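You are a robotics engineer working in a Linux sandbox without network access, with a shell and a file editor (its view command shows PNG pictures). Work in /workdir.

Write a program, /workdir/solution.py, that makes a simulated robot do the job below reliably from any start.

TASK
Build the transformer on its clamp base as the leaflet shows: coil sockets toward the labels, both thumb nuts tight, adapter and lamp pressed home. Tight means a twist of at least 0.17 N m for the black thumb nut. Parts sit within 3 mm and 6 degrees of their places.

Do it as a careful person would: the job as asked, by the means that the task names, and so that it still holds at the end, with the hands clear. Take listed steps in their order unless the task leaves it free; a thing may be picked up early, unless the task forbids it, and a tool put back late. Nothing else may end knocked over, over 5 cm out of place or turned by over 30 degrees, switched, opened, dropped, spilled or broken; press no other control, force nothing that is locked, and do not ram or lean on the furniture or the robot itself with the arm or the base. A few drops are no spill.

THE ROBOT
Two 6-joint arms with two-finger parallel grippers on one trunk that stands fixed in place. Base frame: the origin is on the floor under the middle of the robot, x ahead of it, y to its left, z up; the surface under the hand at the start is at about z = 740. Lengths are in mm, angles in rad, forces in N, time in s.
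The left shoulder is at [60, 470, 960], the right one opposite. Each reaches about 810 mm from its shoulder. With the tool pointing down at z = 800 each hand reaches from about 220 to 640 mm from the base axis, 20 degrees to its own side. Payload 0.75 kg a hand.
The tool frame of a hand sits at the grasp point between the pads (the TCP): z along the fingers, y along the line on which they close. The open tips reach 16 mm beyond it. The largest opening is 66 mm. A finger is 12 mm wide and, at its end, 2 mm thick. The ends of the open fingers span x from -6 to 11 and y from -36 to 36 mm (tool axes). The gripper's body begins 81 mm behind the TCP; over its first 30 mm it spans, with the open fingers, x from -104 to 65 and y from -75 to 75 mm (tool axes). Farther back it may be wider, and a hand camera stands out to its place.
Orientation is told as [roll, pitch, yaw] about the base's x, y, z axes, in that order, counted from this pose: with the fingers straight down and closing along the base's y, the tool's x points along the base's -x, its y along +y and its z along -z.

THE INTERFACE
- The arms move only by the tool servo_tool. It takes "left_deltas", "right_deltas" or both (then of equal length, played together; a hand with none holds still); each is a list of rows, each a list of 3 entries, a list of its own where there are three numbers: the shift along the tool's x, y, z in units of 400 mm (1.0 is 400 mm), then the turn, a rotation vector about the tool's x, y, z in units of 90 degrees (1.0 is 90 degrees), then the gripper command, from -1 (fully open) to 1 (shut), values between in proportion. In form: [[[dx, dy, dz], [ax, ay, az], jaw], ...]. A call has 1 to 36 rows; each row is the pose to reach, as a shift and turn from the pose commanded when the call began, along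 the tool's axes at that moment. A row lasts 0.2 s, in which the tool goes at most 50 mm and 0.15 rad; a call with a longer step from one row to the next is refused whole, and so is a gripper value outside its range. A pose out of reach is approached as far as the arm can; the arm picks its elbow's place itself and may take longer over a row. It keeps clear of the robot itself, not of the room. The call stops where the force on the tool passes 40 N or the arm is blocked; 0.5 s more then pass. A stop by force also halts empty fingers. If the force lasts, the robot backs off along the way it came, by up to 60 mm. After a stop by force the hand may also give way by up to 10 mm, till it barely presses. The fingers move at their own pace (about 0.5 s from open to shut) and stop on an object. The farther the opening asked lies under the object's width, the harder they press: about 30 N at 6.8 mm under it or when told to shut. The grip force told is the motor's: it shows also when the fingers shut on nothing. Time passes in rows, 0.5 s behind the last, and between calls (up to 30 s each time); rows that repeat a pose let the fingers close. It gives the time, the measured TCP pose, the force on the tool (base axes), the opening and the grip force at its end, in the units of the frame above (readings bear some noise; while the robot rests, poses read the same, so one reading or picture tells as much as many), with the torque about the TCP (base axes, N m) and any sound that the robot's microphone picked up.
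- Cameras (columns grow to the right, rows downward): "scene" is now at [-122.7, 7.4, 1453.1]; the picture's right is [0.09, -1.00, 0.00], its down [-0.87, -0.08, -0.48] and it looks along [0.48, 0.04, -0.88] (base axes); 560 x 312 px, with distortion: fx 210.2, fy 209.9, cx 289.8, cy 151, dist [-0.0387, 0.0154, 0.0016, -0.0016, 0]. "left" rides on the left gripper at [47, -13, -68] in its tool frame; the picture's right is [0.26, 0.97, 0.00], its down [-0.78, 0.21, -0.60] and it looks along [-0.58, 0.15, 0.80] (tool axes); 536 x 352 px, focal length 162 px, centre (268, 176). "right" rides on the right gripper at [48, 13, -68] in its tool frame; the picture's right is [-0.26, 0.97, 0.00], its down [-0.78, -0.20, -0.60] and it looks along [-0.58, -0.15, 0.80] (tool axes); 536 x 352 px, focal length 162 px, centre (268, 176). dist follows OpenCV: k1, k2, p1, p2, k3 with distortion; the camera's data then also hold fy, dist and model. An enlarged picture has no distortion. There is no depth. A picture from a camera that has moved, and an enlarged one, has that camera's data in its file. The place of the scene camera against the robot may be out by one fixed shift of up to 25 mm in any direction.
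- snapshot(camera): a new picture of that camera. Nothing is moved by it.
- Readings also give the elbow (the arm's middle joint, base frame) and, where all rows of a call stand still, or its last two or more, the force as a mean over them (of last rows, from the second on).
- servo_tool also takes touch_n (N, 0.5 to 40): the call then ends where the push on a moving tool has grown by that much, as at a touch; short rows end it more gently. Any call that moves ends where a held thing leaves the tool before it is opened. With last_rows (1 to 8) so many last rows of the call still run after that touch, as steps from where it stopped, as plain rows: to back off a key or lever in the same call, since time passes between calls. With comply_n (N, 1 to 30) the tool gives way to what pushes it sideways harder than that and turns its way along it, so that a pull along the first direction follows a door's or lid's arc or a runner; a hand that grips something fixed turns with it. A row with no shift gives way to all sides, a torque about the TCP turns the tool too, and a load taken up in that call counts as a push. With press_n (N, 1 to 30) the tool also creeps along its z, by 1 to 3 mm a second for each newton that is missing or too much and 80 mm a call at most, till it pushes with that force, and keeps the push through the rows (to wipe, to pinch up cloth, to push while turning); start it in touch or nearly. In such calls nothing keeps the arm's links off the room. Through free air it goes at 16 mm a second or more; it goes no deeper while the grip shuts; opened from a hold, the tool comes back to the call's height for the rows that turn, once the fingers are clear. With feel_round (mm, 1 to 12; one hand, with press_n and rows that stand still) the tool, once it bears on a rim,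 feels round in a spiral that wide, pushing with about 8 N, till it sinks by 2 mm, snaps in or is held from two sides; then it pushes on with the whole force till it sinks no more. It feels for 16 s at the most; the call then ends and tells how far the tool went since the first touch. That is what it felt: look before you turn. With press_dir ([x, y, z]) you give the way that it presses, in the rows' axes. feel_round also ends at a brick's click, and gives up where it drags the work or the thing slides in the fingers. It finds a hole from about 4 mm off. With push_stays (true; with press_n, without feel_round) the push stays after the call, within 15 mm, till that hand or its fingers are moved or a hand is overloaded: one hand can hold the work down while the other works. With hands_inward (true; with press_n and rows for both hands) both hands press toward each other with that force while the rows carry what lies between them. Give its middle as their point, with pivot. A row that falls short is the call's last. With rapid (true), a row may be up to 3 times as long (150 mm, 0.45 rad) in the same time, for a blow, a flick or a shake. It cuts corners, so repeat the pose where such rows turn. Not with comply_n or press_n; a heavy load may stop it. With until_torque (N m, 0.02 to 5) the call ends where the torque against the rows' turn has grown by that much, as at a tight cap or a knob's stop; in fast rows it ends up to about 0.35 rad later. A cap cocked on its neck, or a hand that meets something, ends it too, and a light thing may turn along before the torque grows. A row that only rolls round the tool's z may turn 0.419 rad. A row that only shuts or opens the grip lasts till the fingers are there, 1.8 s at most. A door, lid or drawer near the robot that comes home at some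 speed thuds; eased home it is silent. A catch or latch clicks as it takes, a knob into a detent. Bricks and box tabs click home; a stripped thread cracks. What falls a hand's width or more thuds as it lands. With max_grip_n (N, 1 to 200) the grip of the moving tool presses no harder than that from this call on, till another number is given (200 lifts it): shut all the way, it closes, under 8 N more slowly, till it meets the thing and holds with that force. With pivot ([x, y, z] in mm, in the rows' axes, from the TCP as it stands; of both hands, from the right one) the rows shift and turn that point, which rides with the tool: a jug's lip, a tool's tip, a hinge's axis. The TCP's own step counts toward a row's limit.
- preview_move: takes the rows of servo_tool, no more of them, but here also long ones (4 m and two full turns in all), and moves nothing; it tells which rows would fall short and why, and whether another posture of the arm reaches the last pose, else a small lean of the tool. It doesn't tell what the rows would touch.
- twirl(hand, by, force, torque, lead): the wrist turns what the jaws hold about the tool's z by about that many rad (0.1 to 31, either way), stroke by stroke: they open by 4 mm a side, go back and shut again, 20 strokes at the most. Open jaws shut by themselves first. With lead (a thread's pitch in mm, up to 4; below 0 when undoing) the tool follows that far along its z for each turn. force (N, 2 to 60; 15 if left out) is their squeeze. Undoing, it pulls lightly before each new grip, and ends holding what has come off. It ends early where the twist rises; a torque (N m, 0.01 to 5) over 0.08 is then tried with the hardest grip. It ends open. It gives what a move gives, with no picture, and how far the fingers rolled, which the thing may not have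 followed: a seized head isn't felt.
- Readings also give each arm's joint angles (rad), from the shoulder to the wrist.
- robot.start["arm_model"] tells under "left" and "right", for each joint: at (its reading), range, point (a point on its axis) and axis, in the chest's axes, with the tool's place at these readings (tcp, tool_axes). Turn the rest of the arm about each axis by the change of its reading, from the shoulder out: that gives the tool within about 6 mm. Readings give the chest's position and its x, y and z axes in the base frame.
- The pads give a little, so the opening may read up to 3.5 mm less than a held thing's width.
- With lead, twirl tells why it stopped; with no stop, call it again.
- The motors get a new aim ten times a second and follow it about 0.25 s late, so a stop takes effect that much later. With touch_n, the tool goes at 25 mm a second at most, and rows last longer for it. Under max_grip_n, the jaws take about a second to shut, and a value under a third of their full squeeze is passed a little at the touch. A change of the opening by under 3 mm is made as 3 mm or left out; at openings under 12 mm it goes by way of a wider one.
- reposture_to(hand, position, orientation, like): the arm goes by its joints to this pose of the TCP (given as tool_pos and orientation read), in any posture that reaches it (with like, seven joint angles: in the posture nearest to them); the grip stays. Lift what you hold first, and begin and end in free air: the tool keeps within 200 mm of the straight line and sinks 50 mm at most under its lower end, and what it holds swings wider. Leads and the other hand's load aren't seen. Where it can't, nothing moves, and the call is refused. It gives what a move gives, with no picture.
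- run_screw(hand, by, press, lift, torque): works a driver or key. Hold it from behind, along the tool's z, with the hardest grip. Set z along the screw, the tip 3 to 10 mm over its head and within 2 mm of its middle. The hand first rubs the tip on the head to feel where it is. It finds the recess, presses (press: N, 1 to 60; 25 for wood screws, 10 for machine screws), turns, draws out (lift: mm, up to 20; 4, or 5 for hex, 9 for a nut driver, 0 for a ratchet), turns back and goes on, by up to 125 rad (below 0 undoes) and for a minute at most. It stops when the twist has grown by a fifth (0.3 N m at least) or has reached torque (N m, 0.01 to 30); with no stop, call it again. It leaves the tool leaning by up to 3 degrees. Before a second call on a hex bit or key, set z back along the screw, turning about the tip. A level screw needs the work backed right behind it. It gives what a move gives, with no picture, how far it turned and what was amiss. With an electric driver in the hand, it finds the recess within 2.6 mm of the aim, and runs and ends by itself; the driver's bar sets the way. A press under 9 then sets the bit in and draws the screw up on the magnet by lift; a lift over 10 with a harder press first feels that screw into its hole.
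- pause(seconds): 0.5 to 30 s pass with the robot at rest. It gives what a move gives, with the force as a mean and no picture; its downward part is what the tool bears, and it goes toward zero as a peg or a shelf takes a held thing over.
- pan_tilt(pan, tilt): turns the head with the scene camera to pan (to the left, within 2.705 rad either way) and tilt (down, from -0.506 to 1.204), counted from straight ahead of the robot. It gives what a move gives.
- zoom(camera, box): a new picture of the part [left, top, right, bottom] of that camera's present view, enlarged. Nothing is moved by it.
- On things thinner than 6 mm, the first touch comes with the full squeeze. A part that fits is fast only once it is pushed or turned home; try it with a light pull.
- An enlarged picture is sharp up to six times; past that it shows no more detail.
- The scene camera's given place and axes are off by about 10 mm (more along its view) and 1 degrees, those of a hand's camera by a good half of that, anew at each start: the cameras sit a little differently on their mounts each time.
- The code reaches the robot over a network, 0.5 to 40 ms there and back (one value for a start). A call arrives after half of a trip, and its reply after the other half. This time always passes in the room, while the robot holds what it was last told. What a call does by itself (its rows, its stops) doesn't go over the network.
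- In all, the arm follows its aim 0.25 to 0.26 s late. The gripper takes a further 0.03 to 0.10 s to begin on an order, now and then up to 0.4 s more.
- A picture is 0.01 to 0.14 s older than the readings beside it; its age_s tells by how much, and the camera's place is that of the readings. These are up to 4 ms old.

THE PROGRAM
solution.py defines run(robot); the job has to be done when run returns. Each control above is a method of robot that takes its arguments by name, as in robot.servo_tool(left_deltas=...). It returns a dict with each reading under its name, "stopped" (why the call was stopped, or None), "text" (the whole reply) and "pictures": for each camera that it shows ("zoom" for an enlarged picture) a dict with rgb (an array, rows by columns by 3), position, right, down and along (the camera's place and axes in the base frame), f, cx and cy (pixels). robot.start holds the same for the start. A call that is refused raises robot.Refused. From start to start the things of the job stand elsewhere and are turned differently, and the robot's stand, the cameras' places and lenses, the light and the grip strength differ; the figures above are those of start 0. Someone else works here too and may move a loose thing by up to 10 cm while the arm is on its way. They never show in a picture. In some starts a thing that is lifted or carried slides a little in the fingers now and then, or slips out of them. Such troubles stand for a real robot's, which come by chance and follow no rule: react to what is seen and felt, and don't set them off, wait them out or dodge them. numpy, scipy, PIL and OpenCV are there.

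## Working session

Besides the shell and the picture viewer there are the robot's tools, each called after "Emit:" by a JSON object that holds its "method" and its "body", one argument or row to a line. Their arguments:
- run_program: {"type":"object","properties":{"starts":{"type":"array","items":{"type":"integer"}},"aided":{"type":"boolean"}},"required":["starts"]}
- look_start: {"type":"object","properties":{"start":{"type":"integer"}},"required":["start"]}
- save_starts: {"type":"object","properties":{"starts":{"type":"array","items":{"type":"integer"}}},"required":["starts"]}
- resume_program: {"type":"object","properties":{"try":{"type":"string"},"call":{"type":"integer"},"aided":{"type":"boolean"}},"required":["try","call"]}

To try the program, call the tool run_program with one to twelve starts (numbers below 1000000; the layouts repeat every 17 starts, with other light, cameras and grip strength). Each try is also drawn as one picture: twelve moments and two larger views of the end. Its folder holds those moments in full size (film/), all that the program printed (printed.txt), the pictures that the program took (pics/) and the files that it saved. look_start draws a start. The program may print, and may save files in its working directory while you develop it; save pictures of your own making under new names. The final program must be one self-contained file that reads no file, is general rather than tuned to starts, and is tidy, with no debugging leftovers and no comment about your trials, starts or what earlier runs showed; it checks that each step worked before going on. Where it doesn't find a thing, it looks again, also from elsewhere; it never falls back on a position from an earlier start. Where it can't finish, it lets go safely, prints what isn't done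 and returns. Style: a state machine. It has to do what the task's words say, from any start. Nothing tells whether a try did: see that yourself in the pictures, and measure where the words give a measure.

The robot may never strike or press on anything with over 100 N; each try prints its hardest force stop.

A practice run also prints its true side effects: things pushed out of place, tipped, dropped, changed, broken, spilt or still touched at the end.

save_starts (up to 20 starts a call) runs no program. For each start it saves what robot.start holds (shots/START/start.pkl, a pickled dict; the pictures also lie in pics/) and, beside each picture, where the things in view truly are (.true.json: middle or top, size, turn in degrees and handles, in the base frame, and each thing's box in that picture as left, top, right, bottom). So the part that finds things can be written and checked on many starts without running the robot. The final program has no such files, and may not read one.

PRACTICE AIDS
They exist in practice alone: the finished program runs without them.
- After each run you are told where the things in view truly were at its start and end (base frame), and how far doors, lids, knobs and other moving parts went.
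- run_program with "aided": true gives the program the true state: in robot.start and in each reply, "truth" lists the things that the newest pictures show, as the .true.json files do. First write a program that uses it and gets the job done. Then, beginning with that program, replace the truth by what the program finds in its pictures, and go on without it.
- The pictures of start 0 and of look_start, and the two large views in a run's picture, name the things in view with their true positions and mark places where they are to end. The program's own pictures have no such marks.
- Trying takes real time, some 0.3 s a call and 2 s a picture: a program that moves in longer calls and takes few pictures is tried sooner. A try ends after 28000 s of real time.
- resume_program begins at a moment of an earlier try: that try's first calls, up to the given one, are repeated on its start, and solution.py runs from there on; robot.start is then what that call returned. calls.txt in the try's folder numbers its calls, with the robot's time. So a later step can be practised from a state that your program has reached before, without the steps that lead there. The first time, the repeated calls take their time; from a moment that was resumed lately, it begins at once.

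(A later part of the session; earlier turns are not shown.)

```bash
cd /workdir; python3 -c "
import json,pickle
for s in range(14,17):
    d={}
    for c in ['scene','left','right']:
        t=json.load(open(f'shots/{s}/pics/000_{c}.true.json'))
        for th in t['things']:
            d[(th['name'],tuple(th['centre']))]=th
    st=pickle.load(open(f'shots/{s}/start.pkl','rb'))
    print('START',s, st['left_tool_pos'],st['right_tool_pos'],st['head pan, tilt'], st['pictures']['scene']['position'], st['pictures']['scene']['f'],st['pictures']['left']['f'],st['pictures']['right']['f'], st['chest position'])
    for k in sorted(d):
        th=d[k]
        print('   ',{a:b for a,b in th.items() if a!='box'})
"
cat > solution.py <<'E'
import numpy as np
from PIL import Image
def run(robot):
    def save(r,c,n):
        Image.fromarray(r['pictures'][c]['rgb']).save(n+'.png')
        print(n,{k:(v if k!='rgb' else v.shape) for k,v in r['pictures'][c].items()})
    r=robot.zoom(camera='scene',box=[220,0,335,85]); save(r,'zoom','z1'); print(r['text']); print(r.keys())
    r=robot.zoom(camera='scene',box=[200,80,290,150]); save(r,'zoom','z2')
    r=robot.zoom(camera='scene',box=[280,80,370,150]); save(r,'zoom','z3')
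    r=robot.zoom(camera='left',box=[120,170,300,330]); save(r,'zoom','z4')
    r=robot.zoom(camera='right',box=[190,80,320,190]); save(r,'zoom','z5')
    r=robot.zoom(camera='left',box=[130,60,260,160]); save(r,'zoom','z6')
    r=robot.zoom(camera='left',box=[230,110,320,190]); save(r,'zoom','z7')
    r=robot.snapshot(camera='left'); print(r['text']); print(r.keys())
    r=robot.pause(seconds=0.5); print(r['text']); print(r.keys())
    r=robot.servo_tool(left_deltas=[[[0,0,-0.02],[0,0,0],-1]]); print(r['text']); print(r.keys(), r['pictures'].keys())
    print([a for a in dir(robot)])
E
```

```text
START 14 [352.8, 28.3, 967.0] [424.3, -267.8, 1016.8] [0.124, 0.911] [-108.2   12.2 1467.6] 246.5 162.2 162.2 [0.0, -0.1, 959.8]
    {'name': 'black thumb nut', 'centre': [304.0, -27.0, 756.0], 'size': [25.0, 25.0, 15.0], 'yaw': -132.0, 'tilt': 0, 'foot_top_z': [749.0, 764.0]}
    {'name': 'black thumb nut', 'centre': [345.0, -270.0, 756.0], 'size': [25.0, 25.0, 15.0], 'yaw': 90.0, 'tilt': 0, 'foot_top_z': [749.0, 764.0]}
    {'name': 'blue cloth', 'centre': [764.0, -325.0, 763.0], 'corners': [[655.0, -385.0, 749.0], [843.0, -392.0, 755.0], [838.0, -298.0, 740.0], [706.0, -201.0, 747.0]], 'top_z': 810.0, 'own_corners': [[787.0, -283.0, 741.0], [835.0, -395.0, 746.0], [657.0, -360.0, 741.0], [706.0, -201.0, 747.0]], 'lies_open': 0.2}
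    {'name': 'blue coil', 'centre': [432.0, -280.0, 771.0], 'size': [46.0, 71.0, 44.0], 'yaw': -90.0, 'tilt': 0, 'foot_top_z': [749.0, 793.0]}
    {'name': 'clamp bar', 'centre': [522.0, 165.0, 764.0], 'size': [184.0, 22.0, 10.0], 'yaw': -90.0, 'tilt': 0, 'foot_top_z': [759.0, 769.0]}
    {'name': 'clamp base', 'centre': [445.0, -30.0, 813.0], 'size': [200.0, 104.0, 128.0], 'yaw': -90.0, 'tilt': 0, 'foot_top_z': [749.0, 877.0]}
    {'name': 'coax adapter', 'centre': [475.0, -353.0, 754.0], 'size': [34.0, 17.0, 51.0], 'yaw': 137.0, 'tilt': 78, 'foot_top_z': [737.0, 771.0]}
    {'name': 'horseshoe core', 'centre': [305.0, 121.0, 784.0], 'size': [90.0, 20.0, 70.0], 'yaw': -93.0, 'tilt': 0, 'foot_top_z': [749.0, 819.0]}
    {'name': 'iron yoke', 'centre': [598.0, 86.0, 750.0], 'size': [90.0, 20.0, 20.0], 'yaw': -94.0, 'tilt': 90, 'foot_top_z': [740.0, 760.0]}
    {'name': 'red coil', 'centre': [589.0, -309.0, 768.0], 'size': [46.0, 71.0, 44.0], 'yaw': 56.0, 'tilt': 9, 'foot_top_z': [740.0, 796.0]}
    {'name': 'transformer kit board', 'centre': [435.0, -30.0, 754.0], 'size': [620.0, 270.0, 29.0], 'yaw': -90.0, 'tilt': 0, 'foot_top_z': [740.0, 769.0]}
    {'name': 'transformer leaflet', 'centre': [727.0, 92.0, 873.0], 'size': [420.0, 193.0, 265.0], 'yaw': -89.0, 'tilt': 0, 'foot_top_z': [740.0, 1005.0]}
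    {'name': 'white lamp module', 'centre': [289.0, -279.0, 754.0], 'size': [34.0, 17.0, 55.0], 'yaw': 126.0, 'tilt': 76, 'foot_top_z': [736.0, 772.0]}
START 15 [265.3, 118.3, 1087.1] [278.3, -81.4, 1075.3] [-0.068, 0.721] [ -93.    -7.7 1488. ] 208.5 162.2 162.2 [-0.1, -0.1, 959.9]
    {'name': 'black thumb nut', 'centre': [302.0, 156.0, 756.0], 'size': [25.0, 25.0, 15.0], 'yaw': 57.0, 'tilt': 0, 'foot_top_z': [749.0, 764.0]}
    {'name': 'black thumb nut', 'centre': [332.0, -260.0, 747.0], 'size': [25.0, 25.0, 15.0], 'yaw': 123.0, 'tilt': 0, 'foot_top_z': [740.0, 755.0]}
    {'name': 'blue coil', 'centre': [411.0, -174.0, 771.0], 'size': [46.0, 71.0, 44.0], 'yaw': -98.0, 'tilt': 0, 'foot_top_z': [749.0, 793.0]}
    {'name': 'clamp bar', 'centre': [522.0, 265.0, 764.0], 'size': [184.0, 22.0, 10.0], 'yaw': -90.0, 'tilt': 0, 'foot_top_z': [759.0, 769.0]}
    {'name': 'clamp base', 'centre': [445.0, 70.0, 813.0], 'size': [200.0, 104.0, 128.0], 'yaw': -90.0, 'tilt': 0, 'foot_top_z': [749.0, 877.0]}
    {'name': 'coax adapter', 'centre': [431.0, -250.0, 754.0], 'size': [34.0, 17.0, 51.0], 'yaw': -14.0, 'tilt': 112, 'foot_top_z': [735.0, 773.0]}
    {'name': 'horseshoe core', 'centre': [620.0, 308.0, 750.0], 'size': [90.0, 20.0, 70.0], 'yaw': 87.0, 'tilt': 90, 'foot_top_z': [740.0, 760.0]}
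    {'name': 'iron yoke', 'centre': [397.0, 285.0, 759.0], 'size': [90.0, 20.0, 20.0], 'yaw': -73.0, 'tilt': 0, 'foot_top_z': [749.0, 769.0]}
    {'name': 'red coil', 'centre': [362.0, -92.0, 771.0], 'size': [46.0, 71.0, 44.0], 'yaw': -82.0, 'tilt': 0, 'foot_top_z': [749.0, 793.0]}
    {'name': 'transformer kit board', 'centre': [435.0, 70.0, 754.0], 'size': [620.0, 270.0, 29.0], 'yaw': -90.0, 'tilt': 0, 'foot_top_z': [740.0, 769.0]}
    {'name': 'white lamp module', 'centre': [600.0, -170.0, 748.0], 'size': [34.0, 17.0, 55.0], 'yaw': -3.0, 'tilt': 90, 'foot_top_z': [740.0, 757.0]}
START 16 [277.5, 83.6, 1083.2] [303.7, -182.4, 1080.9] [-0.195, 0.737] [ -95.9  -22.  1486.2] 210.2 162.2 162.2 [0.0, 0.1, 960.0]
    {'name': 'black thumb nut', 'centre': [313.0, -326.0, 747.0], 'size': [25.0, 25.0, 15.0], 'yaw': -161.0, 'tilt': 0, 'foot_top_z': [740.0, 755.0]}
    {'name': 'black thumb nut', 'centre': [382.0, -238.0, 756.0], 'size': [25.0, 25.0, 15.0], 'yaw': -93.0, 'tilt': 0, 'foot_top_z': [749.0, 764.0]}
    {'name': 'blue coil', 'centre': [448.0, -210.0, 771.0], 'size': [46.0, 71.0, 44.0], 'yaw': -33.0, 'tilt': 0, 'foot_top_z': [749.0, 793.0]}
    {'name': 'clamp bar', 'centre': [572.0, 215.0, 764.0], 'size': [184.0, 22.0, 10.0], 'yaw': -90.0, 'tilt': 0, 'foot_top_z': [759.0, 769.0]}
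    {'name': 'clamp base', 'centre': [495.0, 20.0, 813.0], 'size': [200.0, 104.0, 128.0], 'yaw': -90.0, 'tilt': 0, 'foot_top_z': [749.0, 877.0]}
    {'name': 'coax adapter', 'centre': [552.0, -302.0, 754.0], 'size': [34.0, 17.0, 51.0], 'yaw': 40.0, 'tilt': 103, 'foot_top_z': [737.0, 771.0]}
    {'name': 'horseshoe core', 'centre': [524.0, 212.0, 784.0], 'size': [90.0, 20.0, 70.0], 'yaw': 106.0, 'tilt': 0, 'foot_top_z': [749.0, 819.0]}
    {'name': 'iron yoke', 'centre': [397.0, 241.0, 759.0], 'size': [90.0, 20.0, 20.0], 'yaw': -172.0, 'tilt': 0, 'foot_top_z': [749.0, 769.0]}
    {'name': 'red coil', 'centre': [636.0, -240.0, 769.0], 'size': [46.0, 71.0, 44.0], 'yaw': 127.0, 'tilt': 9, 'foot_top_z': [740.0, 797.0]}
    {'name': 'transformer kit board', 'centre': [485.0, 20.0, 754.0], 'size': [620.0, 270.0, 29.0], 'yaw': -90.0, 'tilt': 0, 'foot_top_z': [740.0, 769.0]}
    {'name': 'white lamp module', 'centre': [616.0, -316.0, 748.0], 'size': [34.0, 17.0, 55.0], 'yaw': 75.0, 'tilt': 90, 'foot_top_z': [740.0, 757.0]}
```

Emit:
{"method": "run_program", "body": {
  "starts": [0]
}}

```text
start 0: the program ran to its end; ended at 3 s after 10 calls; force stops 0; side effects: none; picture: runs/003_start0/film.png
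truly, at the start (base frame, mm): horseshoe core middle [450.0, 265.0, 784.0], turned -90.0 degrees; iron yoke middle [334.0, 255.0, 759.0], turned 29.0 degrees; clamp bar middle [522.0, 265.0, 764.0], turned -90.0 degrees; blue coil middle [432.0, -180.0, 771.0], turned -90.0 degrees; red coil middle [437.0, -98.0, 771.0], turned 81.0 degrees; black thumb nut middle [324.0, -232.0, 756.0], turned 83.0 degrees; black thumb nut middle [345.0, -170.0, 756.0], turned 90.0 degrees; coax adapter middle [478.0, -247.0, 755.0], turned -67.0 degrees; white lamp module middle [302.0, -26.0, 757.0], turned 141.0 degrees; clamp base middle [445.0, 70.0, 813.0], turned -90.0 degrees; transformer kit board middle [435.0, 70.0, 754.0], turned -90.0 degrees; transformer leaflet middle [729.0, 134.0, 873.0], turned -87.0 degrees
truly, at the end (base frame, mm): horseshoe core middle [450.0, 265.0, 784.0], turned -90.0 degrees; iron yoke middle [334.0, 255.0, 759.0], turned 29.0 degrees; clamp bar middle [522.0, 265.0, 764.0], turned -90.0 degrees; blue coil middle [432.0, -180.0, 771.0], turned -90.0 degrees; red coil middle [437.0, -98.0, 771.0], turned 81.0 degrees; black thumb nut middle [324.0, -232.0, 756.0], turned 83.0 degrees; black thumb nut middle [345.0, -170.0, 756.0], turned 90.0 degrees; coax adapter middle [478.0, -247.0, 755.0], turned -67.0 degrees; white lamp module middle [302.0, -26.0, 757.0], turned 141.0 degrees; clamp base middle [445.0, 70.0, 813.0], turned -90.0 degrees; transformer kit board middle [435.0, 70.0, 754.0], turned -90.0 degrees; transformer leaflet middle [729.0, 134.0, 873.0], turned -87.0 degrees
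 0.23, -0.01]
right_gripper_width: 66.0
right_finger_force: 0.0
right_joint angles: [0.915, 0.33, 0.0, 1.237, 0.0, 1.588, 0.911]
right_elbow: [154.1, -348.0, 1223.9]
chest position: [-0.0, 0.1, 960.1]
chest axes: [[1.0, 0.0, 0.0], [0.0, 1.0, 0.0], [0.0, 0.0, 1.0]]
head pan, tilt: [0.087, 1.068]
dict_keys(['stopped', 'text', 'clock', 'left_tool_pos', 'left_orientation', 'left_ft_force', 'left_mean force', 'left_wrist_torque', 'left_gripper_width', 'left_finger_force', 'left_joint angles', 'left_elbow', 'right_tool_pos', 'right_orientation', 'right_ft_force', 'right_mean force', 'right_wrist_torque', 'right_gripper_width', 'right_finger_force', 'right_joint angles', 'right_elbow', 'chest position', 'chest axes', 'head pan, tilt', 'pictures'])
clock: 2.7
left_tool_pos: [364.2, 206.7, 1049.7]
left_orientation: [0.009, 0.009, -0.002]
left_ft_force: [-5.0, 3.8, -5.8]
left_wrist_torque: [-0.21, -0.22, 0.0]
left_gripper_width: 66.0
left_finger_force: 0.0
left_joint angles: [0.714, 0.154, 0.0, 1.408, -0.002, 1.592, 0.712]
left_elbow: [139.1, 401.0, 1247.0]
right_tool_pos: [335.1, -113.2, 1025.4]
right_orientation: [-0.012, 0.009, 0.002]
right_ft_force: [3.3, 4.4, 3.3]
right_wrist_torque: [-0.17, 0.21, 0.0]
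right_gripper_width: 66.0
right_finger_force: 0.0
right_joint angles: [0.915, 0.33, 0.0, 1.237, 0.0, 1.588, 0.911]
right_elbow: [154.1, -348.0, 1223.9]
left joints allow a turn about the tool's z of: [3.665, -2.269]
chest position: [-0.0, 0.1, 960.1]
chest axes: [[1.0, 0.0, 0.0], [0.0, 1.0, 0.0], [0.0, 0.0, 1.0]]
head pan, tilt: [0.087, 1.068]
dict_keys(['stopped', 'text', 'clock', 'left_tool_pos', 'left_orientation', 'left_ft_force', 'left_wrist_torque', 'left_gripper_width', 'left_finger_force', 'left_joint angles', 'left_elbow', 'right_tool_pos', 'right_orientation', 'right_ft_force', 'right_wrist_torque', 'right_gripper_width', 'right_finger_force', 'right_joint angles', 'right_elbow', "left joints allow a turn about the tool's z of", 'chest position', 'chest axes', 'head pan, tilt', 'pictures']) dict_keys([])
['Refused', '__class__', '__delattr__', '__dict__', '__dir__', '__doc__', '__eq__', '__firstlineno__', '__format__', '__ge__', '__getattr__', '__getattribute__', '__getstate__', '__gt__', '__hash__', '__init__', '__init_subclass__', '__le__', '__lt__', '__module__', '__ne__', '__new__', '__reduce__', '__reduce_ex__', '__repr__', '__setattr__', '__sizeof__', '__static_attributes__', '__str__', '__subclasshook__', '__weakref__', '_answer', '_n', 'start']
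```

```bash
cd /workdir; ls -R runs/003_start0; cat runs/003_start0/printed.txt | head -60; cat runs/003_start0/calls.txt
```

```text
runs/003_start0:
calls.txt
film
film.png
pics
printed.txt
solution.py
z1.png
z2.png
z3.png
z4.png
z5.png
z6.png
z7.png

runs/003_start0/film:
00_0s.png
01_0s.png
02_0s.png
03_0s.png
04_0s.png
05_0s.png
06_3s.png
07_3s.png
08_3s.png
09_3s.png
10_3s.png
11_3s.png

runs/003_start0/pics:
000_left.json
000_left.png
000_right.json
000_right.png
000_scene.json
000_scene.png
001_zoom.json
001_zoom.png
002_zoom.json
002_zoom.png
003_zoom.json
003_zoom.png
004_zoom.json
004_zoom.png
005_zoom.json
005_zoom.png
006_zoom.json
006_zoom.png
007_zoom.json
007_zoom.png
008_left.json
008_left.png
z1 {'position': array([-122.7,    7.4, 1453.1]), 'right': array([ 0.0871, -0.9962,  0.    ]), 'down': array([-0.8728, -0.0763, -0.482 ]), 'along': array([ 0.4802,  0.042 , -0.8761]), 'f': 742.9, 'cx': 323.4, 'cy': 546.4, 'age_s': 0.021, 'rgb': (312, 560, 3)}
3.53 times; it has an f, cx and cy of its own
dict_keys(['stopped', 'text', '3.53 times; it has an f, cx and cy of its own', 'pictures'])
z2 {'position': array([-122.7,    7.4, 1453.1]), 'right': array([ 0.0871, -0.9962,  0.    ]), 'down': array([-0.8728, -0.0763, -0.482 ]), 'along': array([ 0.4802,  0.042 , -0.8761]), 'f': 924.6, 'cx': 478.6, 'cy': 316.2, 'age_s': 0.042, 'rgb': (312, 560, 3)}
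z3 {'position': array([-122.7,    7.4, 1453.1]), 'right': array([ 0.0871, -0.9962,  0.    ]), 'down': array([-0.8728, -0.0763, -0.482 ]), 'along': array([ 0.4802,  0.042 , -0.8761]), 'f': 923.5, 'cx': 123.0, 'cy': 316.2, 'age_s': 0.029, 'rgb': (312, 560, 3)}
z4 {'position': array([ 316. ,  192.3, 1114.2]), 'right': array([-0.2551,  0.9668,  0.0088]), 'down': array([0.779 , 0.2001, 0.5943]), 'along': array([ 0.5728,  0.1584, -0.8043]), 'f': 356.9, 'cx': 395.6, 'cy': 13.2, 'age_s': 0.049, 'rgb': (352, 536, 3)}
z5 {'position': array([ 288.6,  -99.4, 1094.4]), 'right': array([ 0.2535,  0.9673, -0.0114]), 'down': array([ 0.7809, -0.1977,  0.5925]), 'along': array([ 0.5709, -0.1591, -0.8055]), 'f': 519.2, 'cx': 309.6, 'cy': 307.2, 'age_s': 0.024, 'rgb': (352, 536, 3)}
z6 {'position': array([ 316. ,  192.3, 1114.1]), 'right': array([-0.2551,  0.9668,  0.0086]), 'down': array([0.7789, 0.2002, 0.5944]), 'along': array([ 0.5729,  0.1583, -0.8042]), 'f': 571.1, 'cx': 525.0, 'cy': 408.3, 'age_s': 0.04, 'rgb': (352, 536, 3)}
z7 {'position': array([ 316. ,  192.3, 1114.1]), 'right': array([-0.2551,  0.9668,  0.0087]), 'down': array([0.7789, 0.2002, 0.5943]), 'along': array([ 0.5729,  0.1583, -0.8042]), 'f': 713.9, 'cx': 237.2, 'cy': 290.4, 'age_s': 0.047, 'rgb': (352, 536, 3)}
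taken
dict_keys(['stopped', 'text', 'taken', 'pictures'])
clock: 2.0
left_tool_pos: [364.6, 206.1, 1045.6]
left_orientation: [0.007, 0.005, -0.002]
left_ft_force: [4.6, -4.8, 4.4]
left_mean force: [5.18, -4.32, 4.62]
left_wrist_torque: [0.19, 0.24, -0.01]
left_gripper_width: 66.0
left_finger_force: 0.0
left_joint angles: [0.714, 0.154, 0.0, 1.422, -0.002, 1.574, 0.712]
left_elbow: [139.1, 401.0, 1247.0]
right_tool_pos: [335.2, -113.2, 1025.5]
right_orientation: [-0.011, 0.009, 0.002]
right_ft_force: [3.8, 4.8, 3.3]
right_mean force: [3.66, 4.86, 3.63]
right_wrist_torque: [-0.18, 0.23, -0.01]
right_gripper_width: 66.0
right_finger_force: 0.0
right_joint angles: [0.915, 0.33, 0.0, 1.237, 0.0, 1.588, 0.911]
right_elbow: [154.1, -348.0, 1223.9]
chest position: [-0.0, 0.1, 960.1]
chest axes: [[1.0, 0.0, 0.0], [0.0, 1.0, 0.0], [0.0, 0.0, 1.0]]
head pan, tilt: [0.087, 1.068]
dict_keys(['stopped', 'text', 'clock', 'left_tool_pos', 'left_orientation', 'left_ft_force', 'left_mean force', 'left_wrist_torque', 'left_gripper_width', 'left_finger_force', 'left_joint angles', 'left_elbow', 'right_tool_pos', 'right_orientation', 'right_ft_force', 'right_mean force', 'right_wrist_torque', 'right_gripper_width', 'right_finger_force', 'right_joint angles', 'right_elbow', 'chest position', 'chest axes', 'head pan, tilt', 'pictures'])
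clock: 2.7
left_tool_pos: [364.2, 206.7, 1049.7]
left_orientation: [0.009, 0.009, -0.002]
left_ft_force: [-5.0, 3.8, -5.8]
left_wrist_torque: [-0.21, -0.22, 0.0]
left_gripper_width: 66.0
left_finger_force: 0.0
left_joint angles: [0.714, 0.154, 0.0, 1.408, -0.002, 1.592, 0.712]
left_elbow: [139.1, 401.0, 1247.0]
right_tool_pos: [335.1, -113.2, 1025.4]
right_orientation: [-0.012, 0.009, 0.002]
right_ft_force: [3.3, 4.4, 3.3]
right_wrist_torque: [-0.17, 0.21, 0.0]
right_gripper_width: 66.0
right_finger_force: 0.0
right_joint angles: [0.915, 0.33, 0.0, 1.237, 0.0, 1.588, 0.911]
right_elbow: [154.1, -348.0, 1223.9]
left joints allow a turn about the tool's z of: [3.665, -2.269]
chest position: [-0.0, 0.1, 960.1]
chest axes: [[1.0, 0.0, 0.0], [0.0, 1.0, 0.0], [0.0, 0.0, 1.0]]
head pan, tilt: [0.087, 1.068]
dict_keys(['stopped', 'text', 'clock', 'left_tool_pos', 'left_orientation', 'left_ft_force', 'left_wrist_torque', 'left_gripper_width', 'left_finger_force', 'left_joint angles', 'left_elbow', 'right_tool_pos', 'right_orientation', 'right_ft_force', 'right_wrist_torque', 'right_gripper_width', 'right_finger_force', 'right_joint angles', 'right_elbow', "left joints allow a turn about the tool's z of", 'chest position', 'chest axes', 'head pan, tilt', 'pictures']) dict_keys([])
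['Refused', '__class__', '__delattr__', '__dict__', '__dir__', '__doc__', '__eq__', '__firstlineno__', '__format__', '__ge__', '__getattr__', '__getattribute__', '__getstate__', '__gt__', '__hash__', '__init__', '__init_subclass__', '__le__', '__lt__', '__module__', '__ne__', '__new__', '__reduce__', '__reduce_ex__', '__repr__', '__setattr__', '__sizeof__', '__static_attributes__', '__str__', '__subclasshook__', '__weakref__', '_answer', '_n', 'start']
1 0.0 s zoom
2 0.1 s zoom
3 0.3 s zoom
4 0.4 s zoom
5 0.5 s zoom
6 0.7 s zoom
7 0.8 s zoom
8 1.0 s snapshot
9 2.0 s pause
10 2.7 s servo_tool
```

View /workdir/runs/003_start0/film.png

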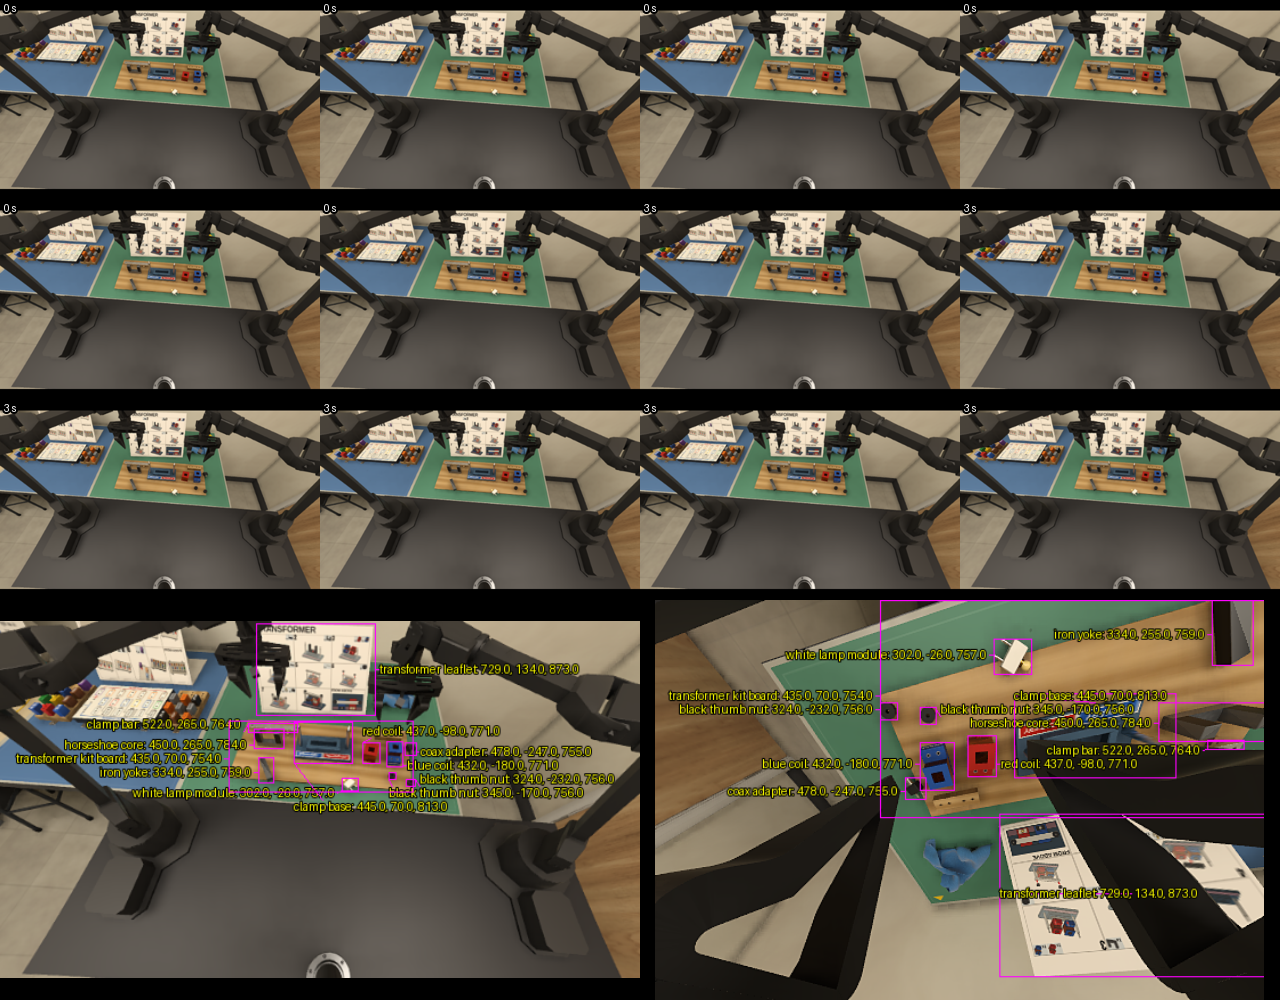

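```bash
cd /workdir; mkdir -p tmp; cat > tools.py <<'E'
import cv2,numpy as np,sys
def sheet(files,out,cols=2,scale=1.0,label=True):
    ims=[]
    for f in files:
        im=cv2.imread(f) if isinstance(f,str) else f
        if scale!=1: im=cv2.resize(im,None,fx=scale,fy=scale,interpolation=cv2.INTER_CUBIC if scale>1 else cv2.INTER_AREA)
        if label and isinstance(f,str): cv2.putText(im,f.split('/')[-1][:-4],(4,14),0,0.45,(0,255,255),1)
        ims.append(im)
    h=max(i.shape[0] for i in ims); w=max(i.shape[1] for i in ims)
    rows=(len(ims)+cols-1)//cols
    S=np.zeros((rows*h,cols*w,3),np.uint8)
    for k,i in enumerate(ims):
        S[k//cols*h:k//cols*h+i.shape[0],k%cols*w:k%cols*w+i.shape[1]]=i
    cv2.imwrite(out,S)
if __name__=='__main__':
    sheet(sys.argv[4:],sys.argv[1],int(sys.argv[2]),float(sys.argv[3]))
E
python3 tools.py tmp/a.png 2 1.5 runs/003_start0/z[1-6].png
```

```text
(no output)
```

View /workdir/tmp/a.png

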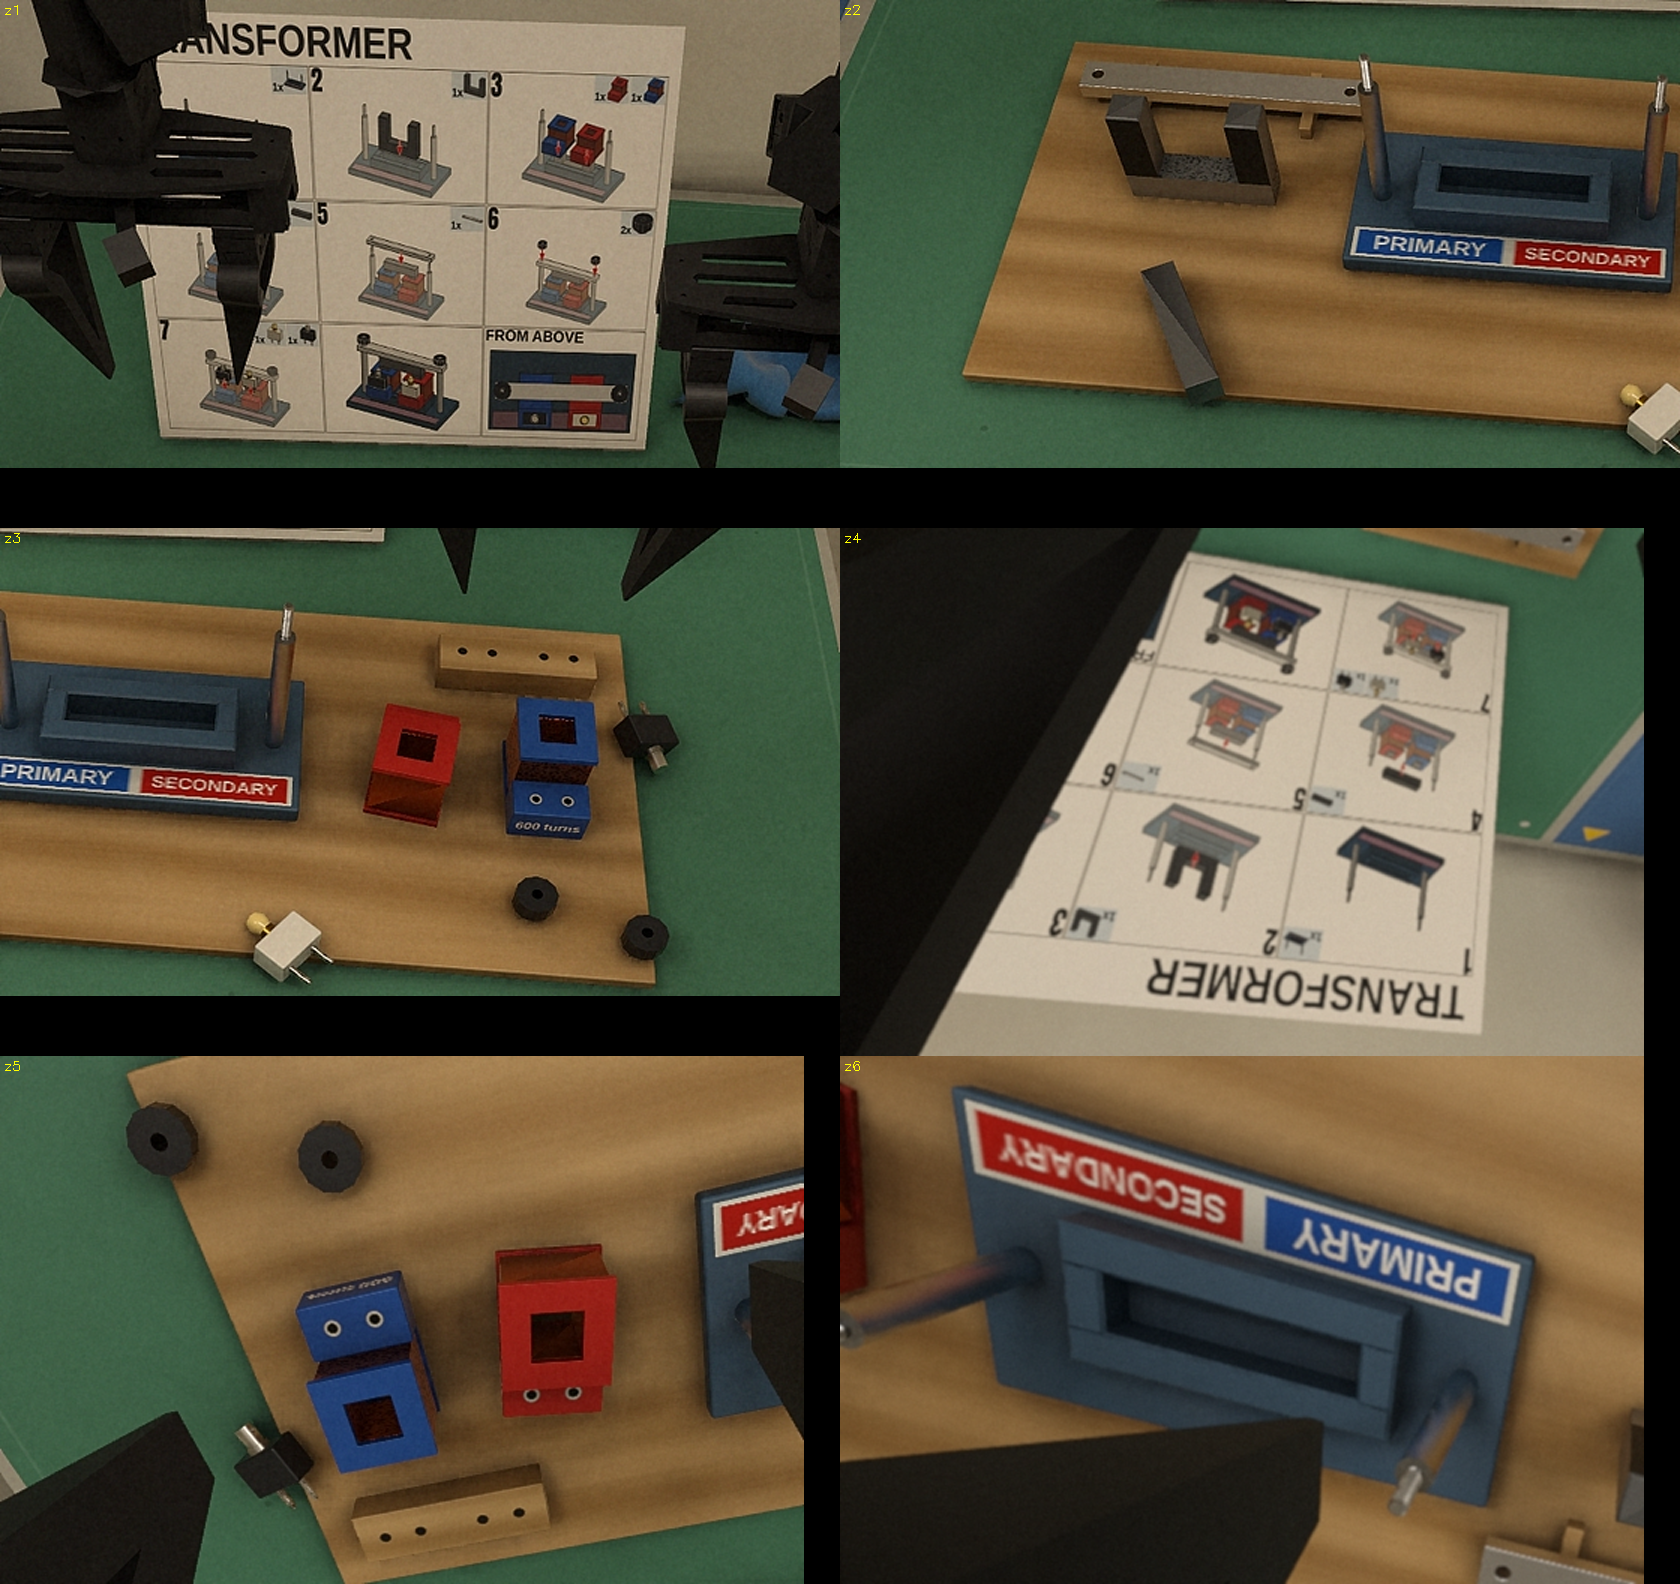

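```bash
cd /workdir; cat > solution.py <<'E'
import numpy as np
from PIL import Image
def run(robot):
    def save(r,c,n):
        Image.fromarray(r['pictures'][c]['rgb']).save(n+'.png')
    n=8
    r=robot.servo_tool(left_deltas=[[[0.2*(i+1)/n,0.6*(i+1)/n,0],[0,0,0],-1] for i in range(n)],right_deltas=[[[0.2*(i+1)/n,-0.6*(i+1)/n,0],[0,0,0],-1] for i in range(n)])
    print(r['text'])
    r=robot.pan_tilt(pan=0.15,tilt=0.65); print(r['text'],r['pictures'].keys())
    r=robot.snapshot(camera='scene'); p=r['pictures']['scene']; save(r,'scene','s')
    def proj(X):
        d=np.array(X)-p['position']; z=d@p['along']
        return p['cx']+p['f']*(d@p['right'])/z, p['cy']+p['f']*(d@p['down'])/z
    u,v=proj([729,134,873])
    for j in range(3):
        for i in range(2):
            uu=u+(i-.5)*44; vv=v+(j-1)*22+4
            save(robot.zoom(camera='scene',box=[uu-28,vv-15,uu+28,vv+15]),'zoom',f'l{j}{i}')
    save(robot.zoom(camera='scene',box=[u-46,v-26,u+46,v+26]),'zoom',f'l')
E
```

```text
(no output)
```

Emit:
{"method": "run_program", "body": {
  "starts": [0]
}}

```text
start 0: the program ran to its end; ended at 4 s after 10 calls; force stops 0; side effects: none; picture: runs/004_start0/film.png
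truly, at the start (base frame, mm): horseshoe core middle [450.0, 265.0, 784.0], turned -90.0 degrees; iron yoke middle [334.0, 255.0, 759.0], turned 29.0 degrees; clamp bar middle [522.0, 265.0, 764.0], turned -90.0 degrees; blue coil middle [432.0, -180.0, 771.0], turned -90.0 degrees; red coil middle [437.0, -98.0, 771.0], turned 81.0 degrees; black thumb nut middle [324.0, -232.0, 756.0], turned 83.0 degrees; black thumb nut middle [345.0, -170.0, 756.0], turned 90.0 degrees; coax adapter middle [478.0, -247.0, 755.0], turned -67.0 degrees; white lamp module middle [302.0, -26.0, 757.0], turned 141.0 degrees; clamp base middle [445.0, 70.0, 813.0], turned -90.0 degrees; transformer kit board middle [435.0, 70.0, 754.0], turned -90.0 degrees; transformer leaflet middle [729.0, 134.0, 873.0], turned -87.0 degrees
truly, at the end (base frame, mm): horseshoe core middle [450.0, 265.0, 784.0], turned -90.0 degrees; iron yoke middle [334.0, 255.0, 759.0], turned 29.0 degrees; clamp bar middle [522.0, 265.0, 764.0], turned -90.0 degrees; blue coil middle [432.0, -180.0, 771.0], turned -90.0 degrees; red coil middle [437.0, -98.0, 771.0], turned 81.0 degrees; black thumb nut middle [324.0, -232.0, 756.0], turned 83.0 degrees; black thumb nut middle [345.0, -170.0, 756.0], turned 90.0 degrees; coax adapter middle [478.0, -247.0, 755.0], turned -67.0 degrees; white lamp module middle [302.0, -26.0, 757.0], turned 141.0 degrees; orange resistor module middle [528.0, 598.0, 767.0], turned -90.0 degrees; brown resistor module middle [529.0, 643.0, 767.0], turned -90.0 degrees; link module middle [579.0, 598.0, 767.0], turned -90.0 degrees; transistor module middle [529.0, 688.0, 767.0], turned -90.0 degrees; link module middle [580.0, 643.0, 767.0], turned -90.0 degrees
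clock: 2.1
left_tool_pos: [287.6, 443.7, 1047.2]
left_orientation: [-0.002, 0.007, -0.003]
left_ft_force: [8.2, -1.1, 3.3]
left_wrist_torque: [-0.09, -0.32, 0.02]
left_gripper_width: 66.0
left_finger_force: 0.0
left_joint angles: [0.113, -0.424, 0.0, 2.032, 0.002, 1.541, 0.11]
left_elbow: [-9.0, 478.0, 1258.0]
right_tool_pos: [258.0, -349.4, 1029.9]
right_orientation: [-0.001, 0.004, 0.002]
right_ft_force: [7.3, 5.6, 3.2]
right_wrist_torque: [0.1, -0.31, 0.0]
right_gripper_width: 66.0
right_finger_force: 0.0
right_joint angles: [0.546, -0.414, 0.0, 2.08, 0.002, 1.478, 0.543]
right_elbow: [4.0, -504.1, 1259.1]
left joints allow a turn about the tool's z of: [3.142, -2.967]
right joints allow a turn about the tool's z of: [2.443, -3.491]
chest position: [-0.0, 0.1, 960.1]
chest axes: [[1.0, 0.0, 0.0], [0.0, 1.0, 0.0], [0.0, 0.0, 1.0]]
head pan, tilt: [0.087, 1.068]
clock: 3.4
left_tool_pos: [287.1, 445.3, 1046.8]
left_orientation: [-0.002, 0.009, 0.0]
left_ft_force: [7.8, -1.3, 3.4]
left_wrist_torque: [-0.04, -0.19, 0.06]
left_gripper_width: 66.0
left_finger_force: 0.0
left_joint angles: [0.106, -0.426, 0.0, 2.033, 0.002, 1.541, 0.106]
left_elbow: [-9.1, 477.0, 1258.1]
right_tool_pos: [256.7, -351.1, 1029.7]
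right_orientation: [-0.001, 0.006, 0.0]
right_ft_force: [7.2, 5.2, 2.5]
right_wrist_torque: [0.06, -0.3, 0.02]
right_gripper_width: 66.0
right_finger_force: 0.1
right_joint angles: [0.543, -0.419, 0.0, 2.086, 0.002, 1.48, 0.541]
right_elbow: [1.9, -504.9, 1258.1]
chest position: [-0.0, 0.1, 960.1]
chest axes: [[1.0, 0.0, 0.0], [0.0, 1.0, 0.0], [0.0, 0.0, 1.0]]
head pan, tilt: [0.15, 0.649] dict_keys([])
```

```bash
cd /workdir; python3 tools.py tmp/a.png 2 1.5 runs/004_start0/s.png runs/004_start0/l.png runs/004_start0/l[0-2]?.png
```

```text
(no output)
```

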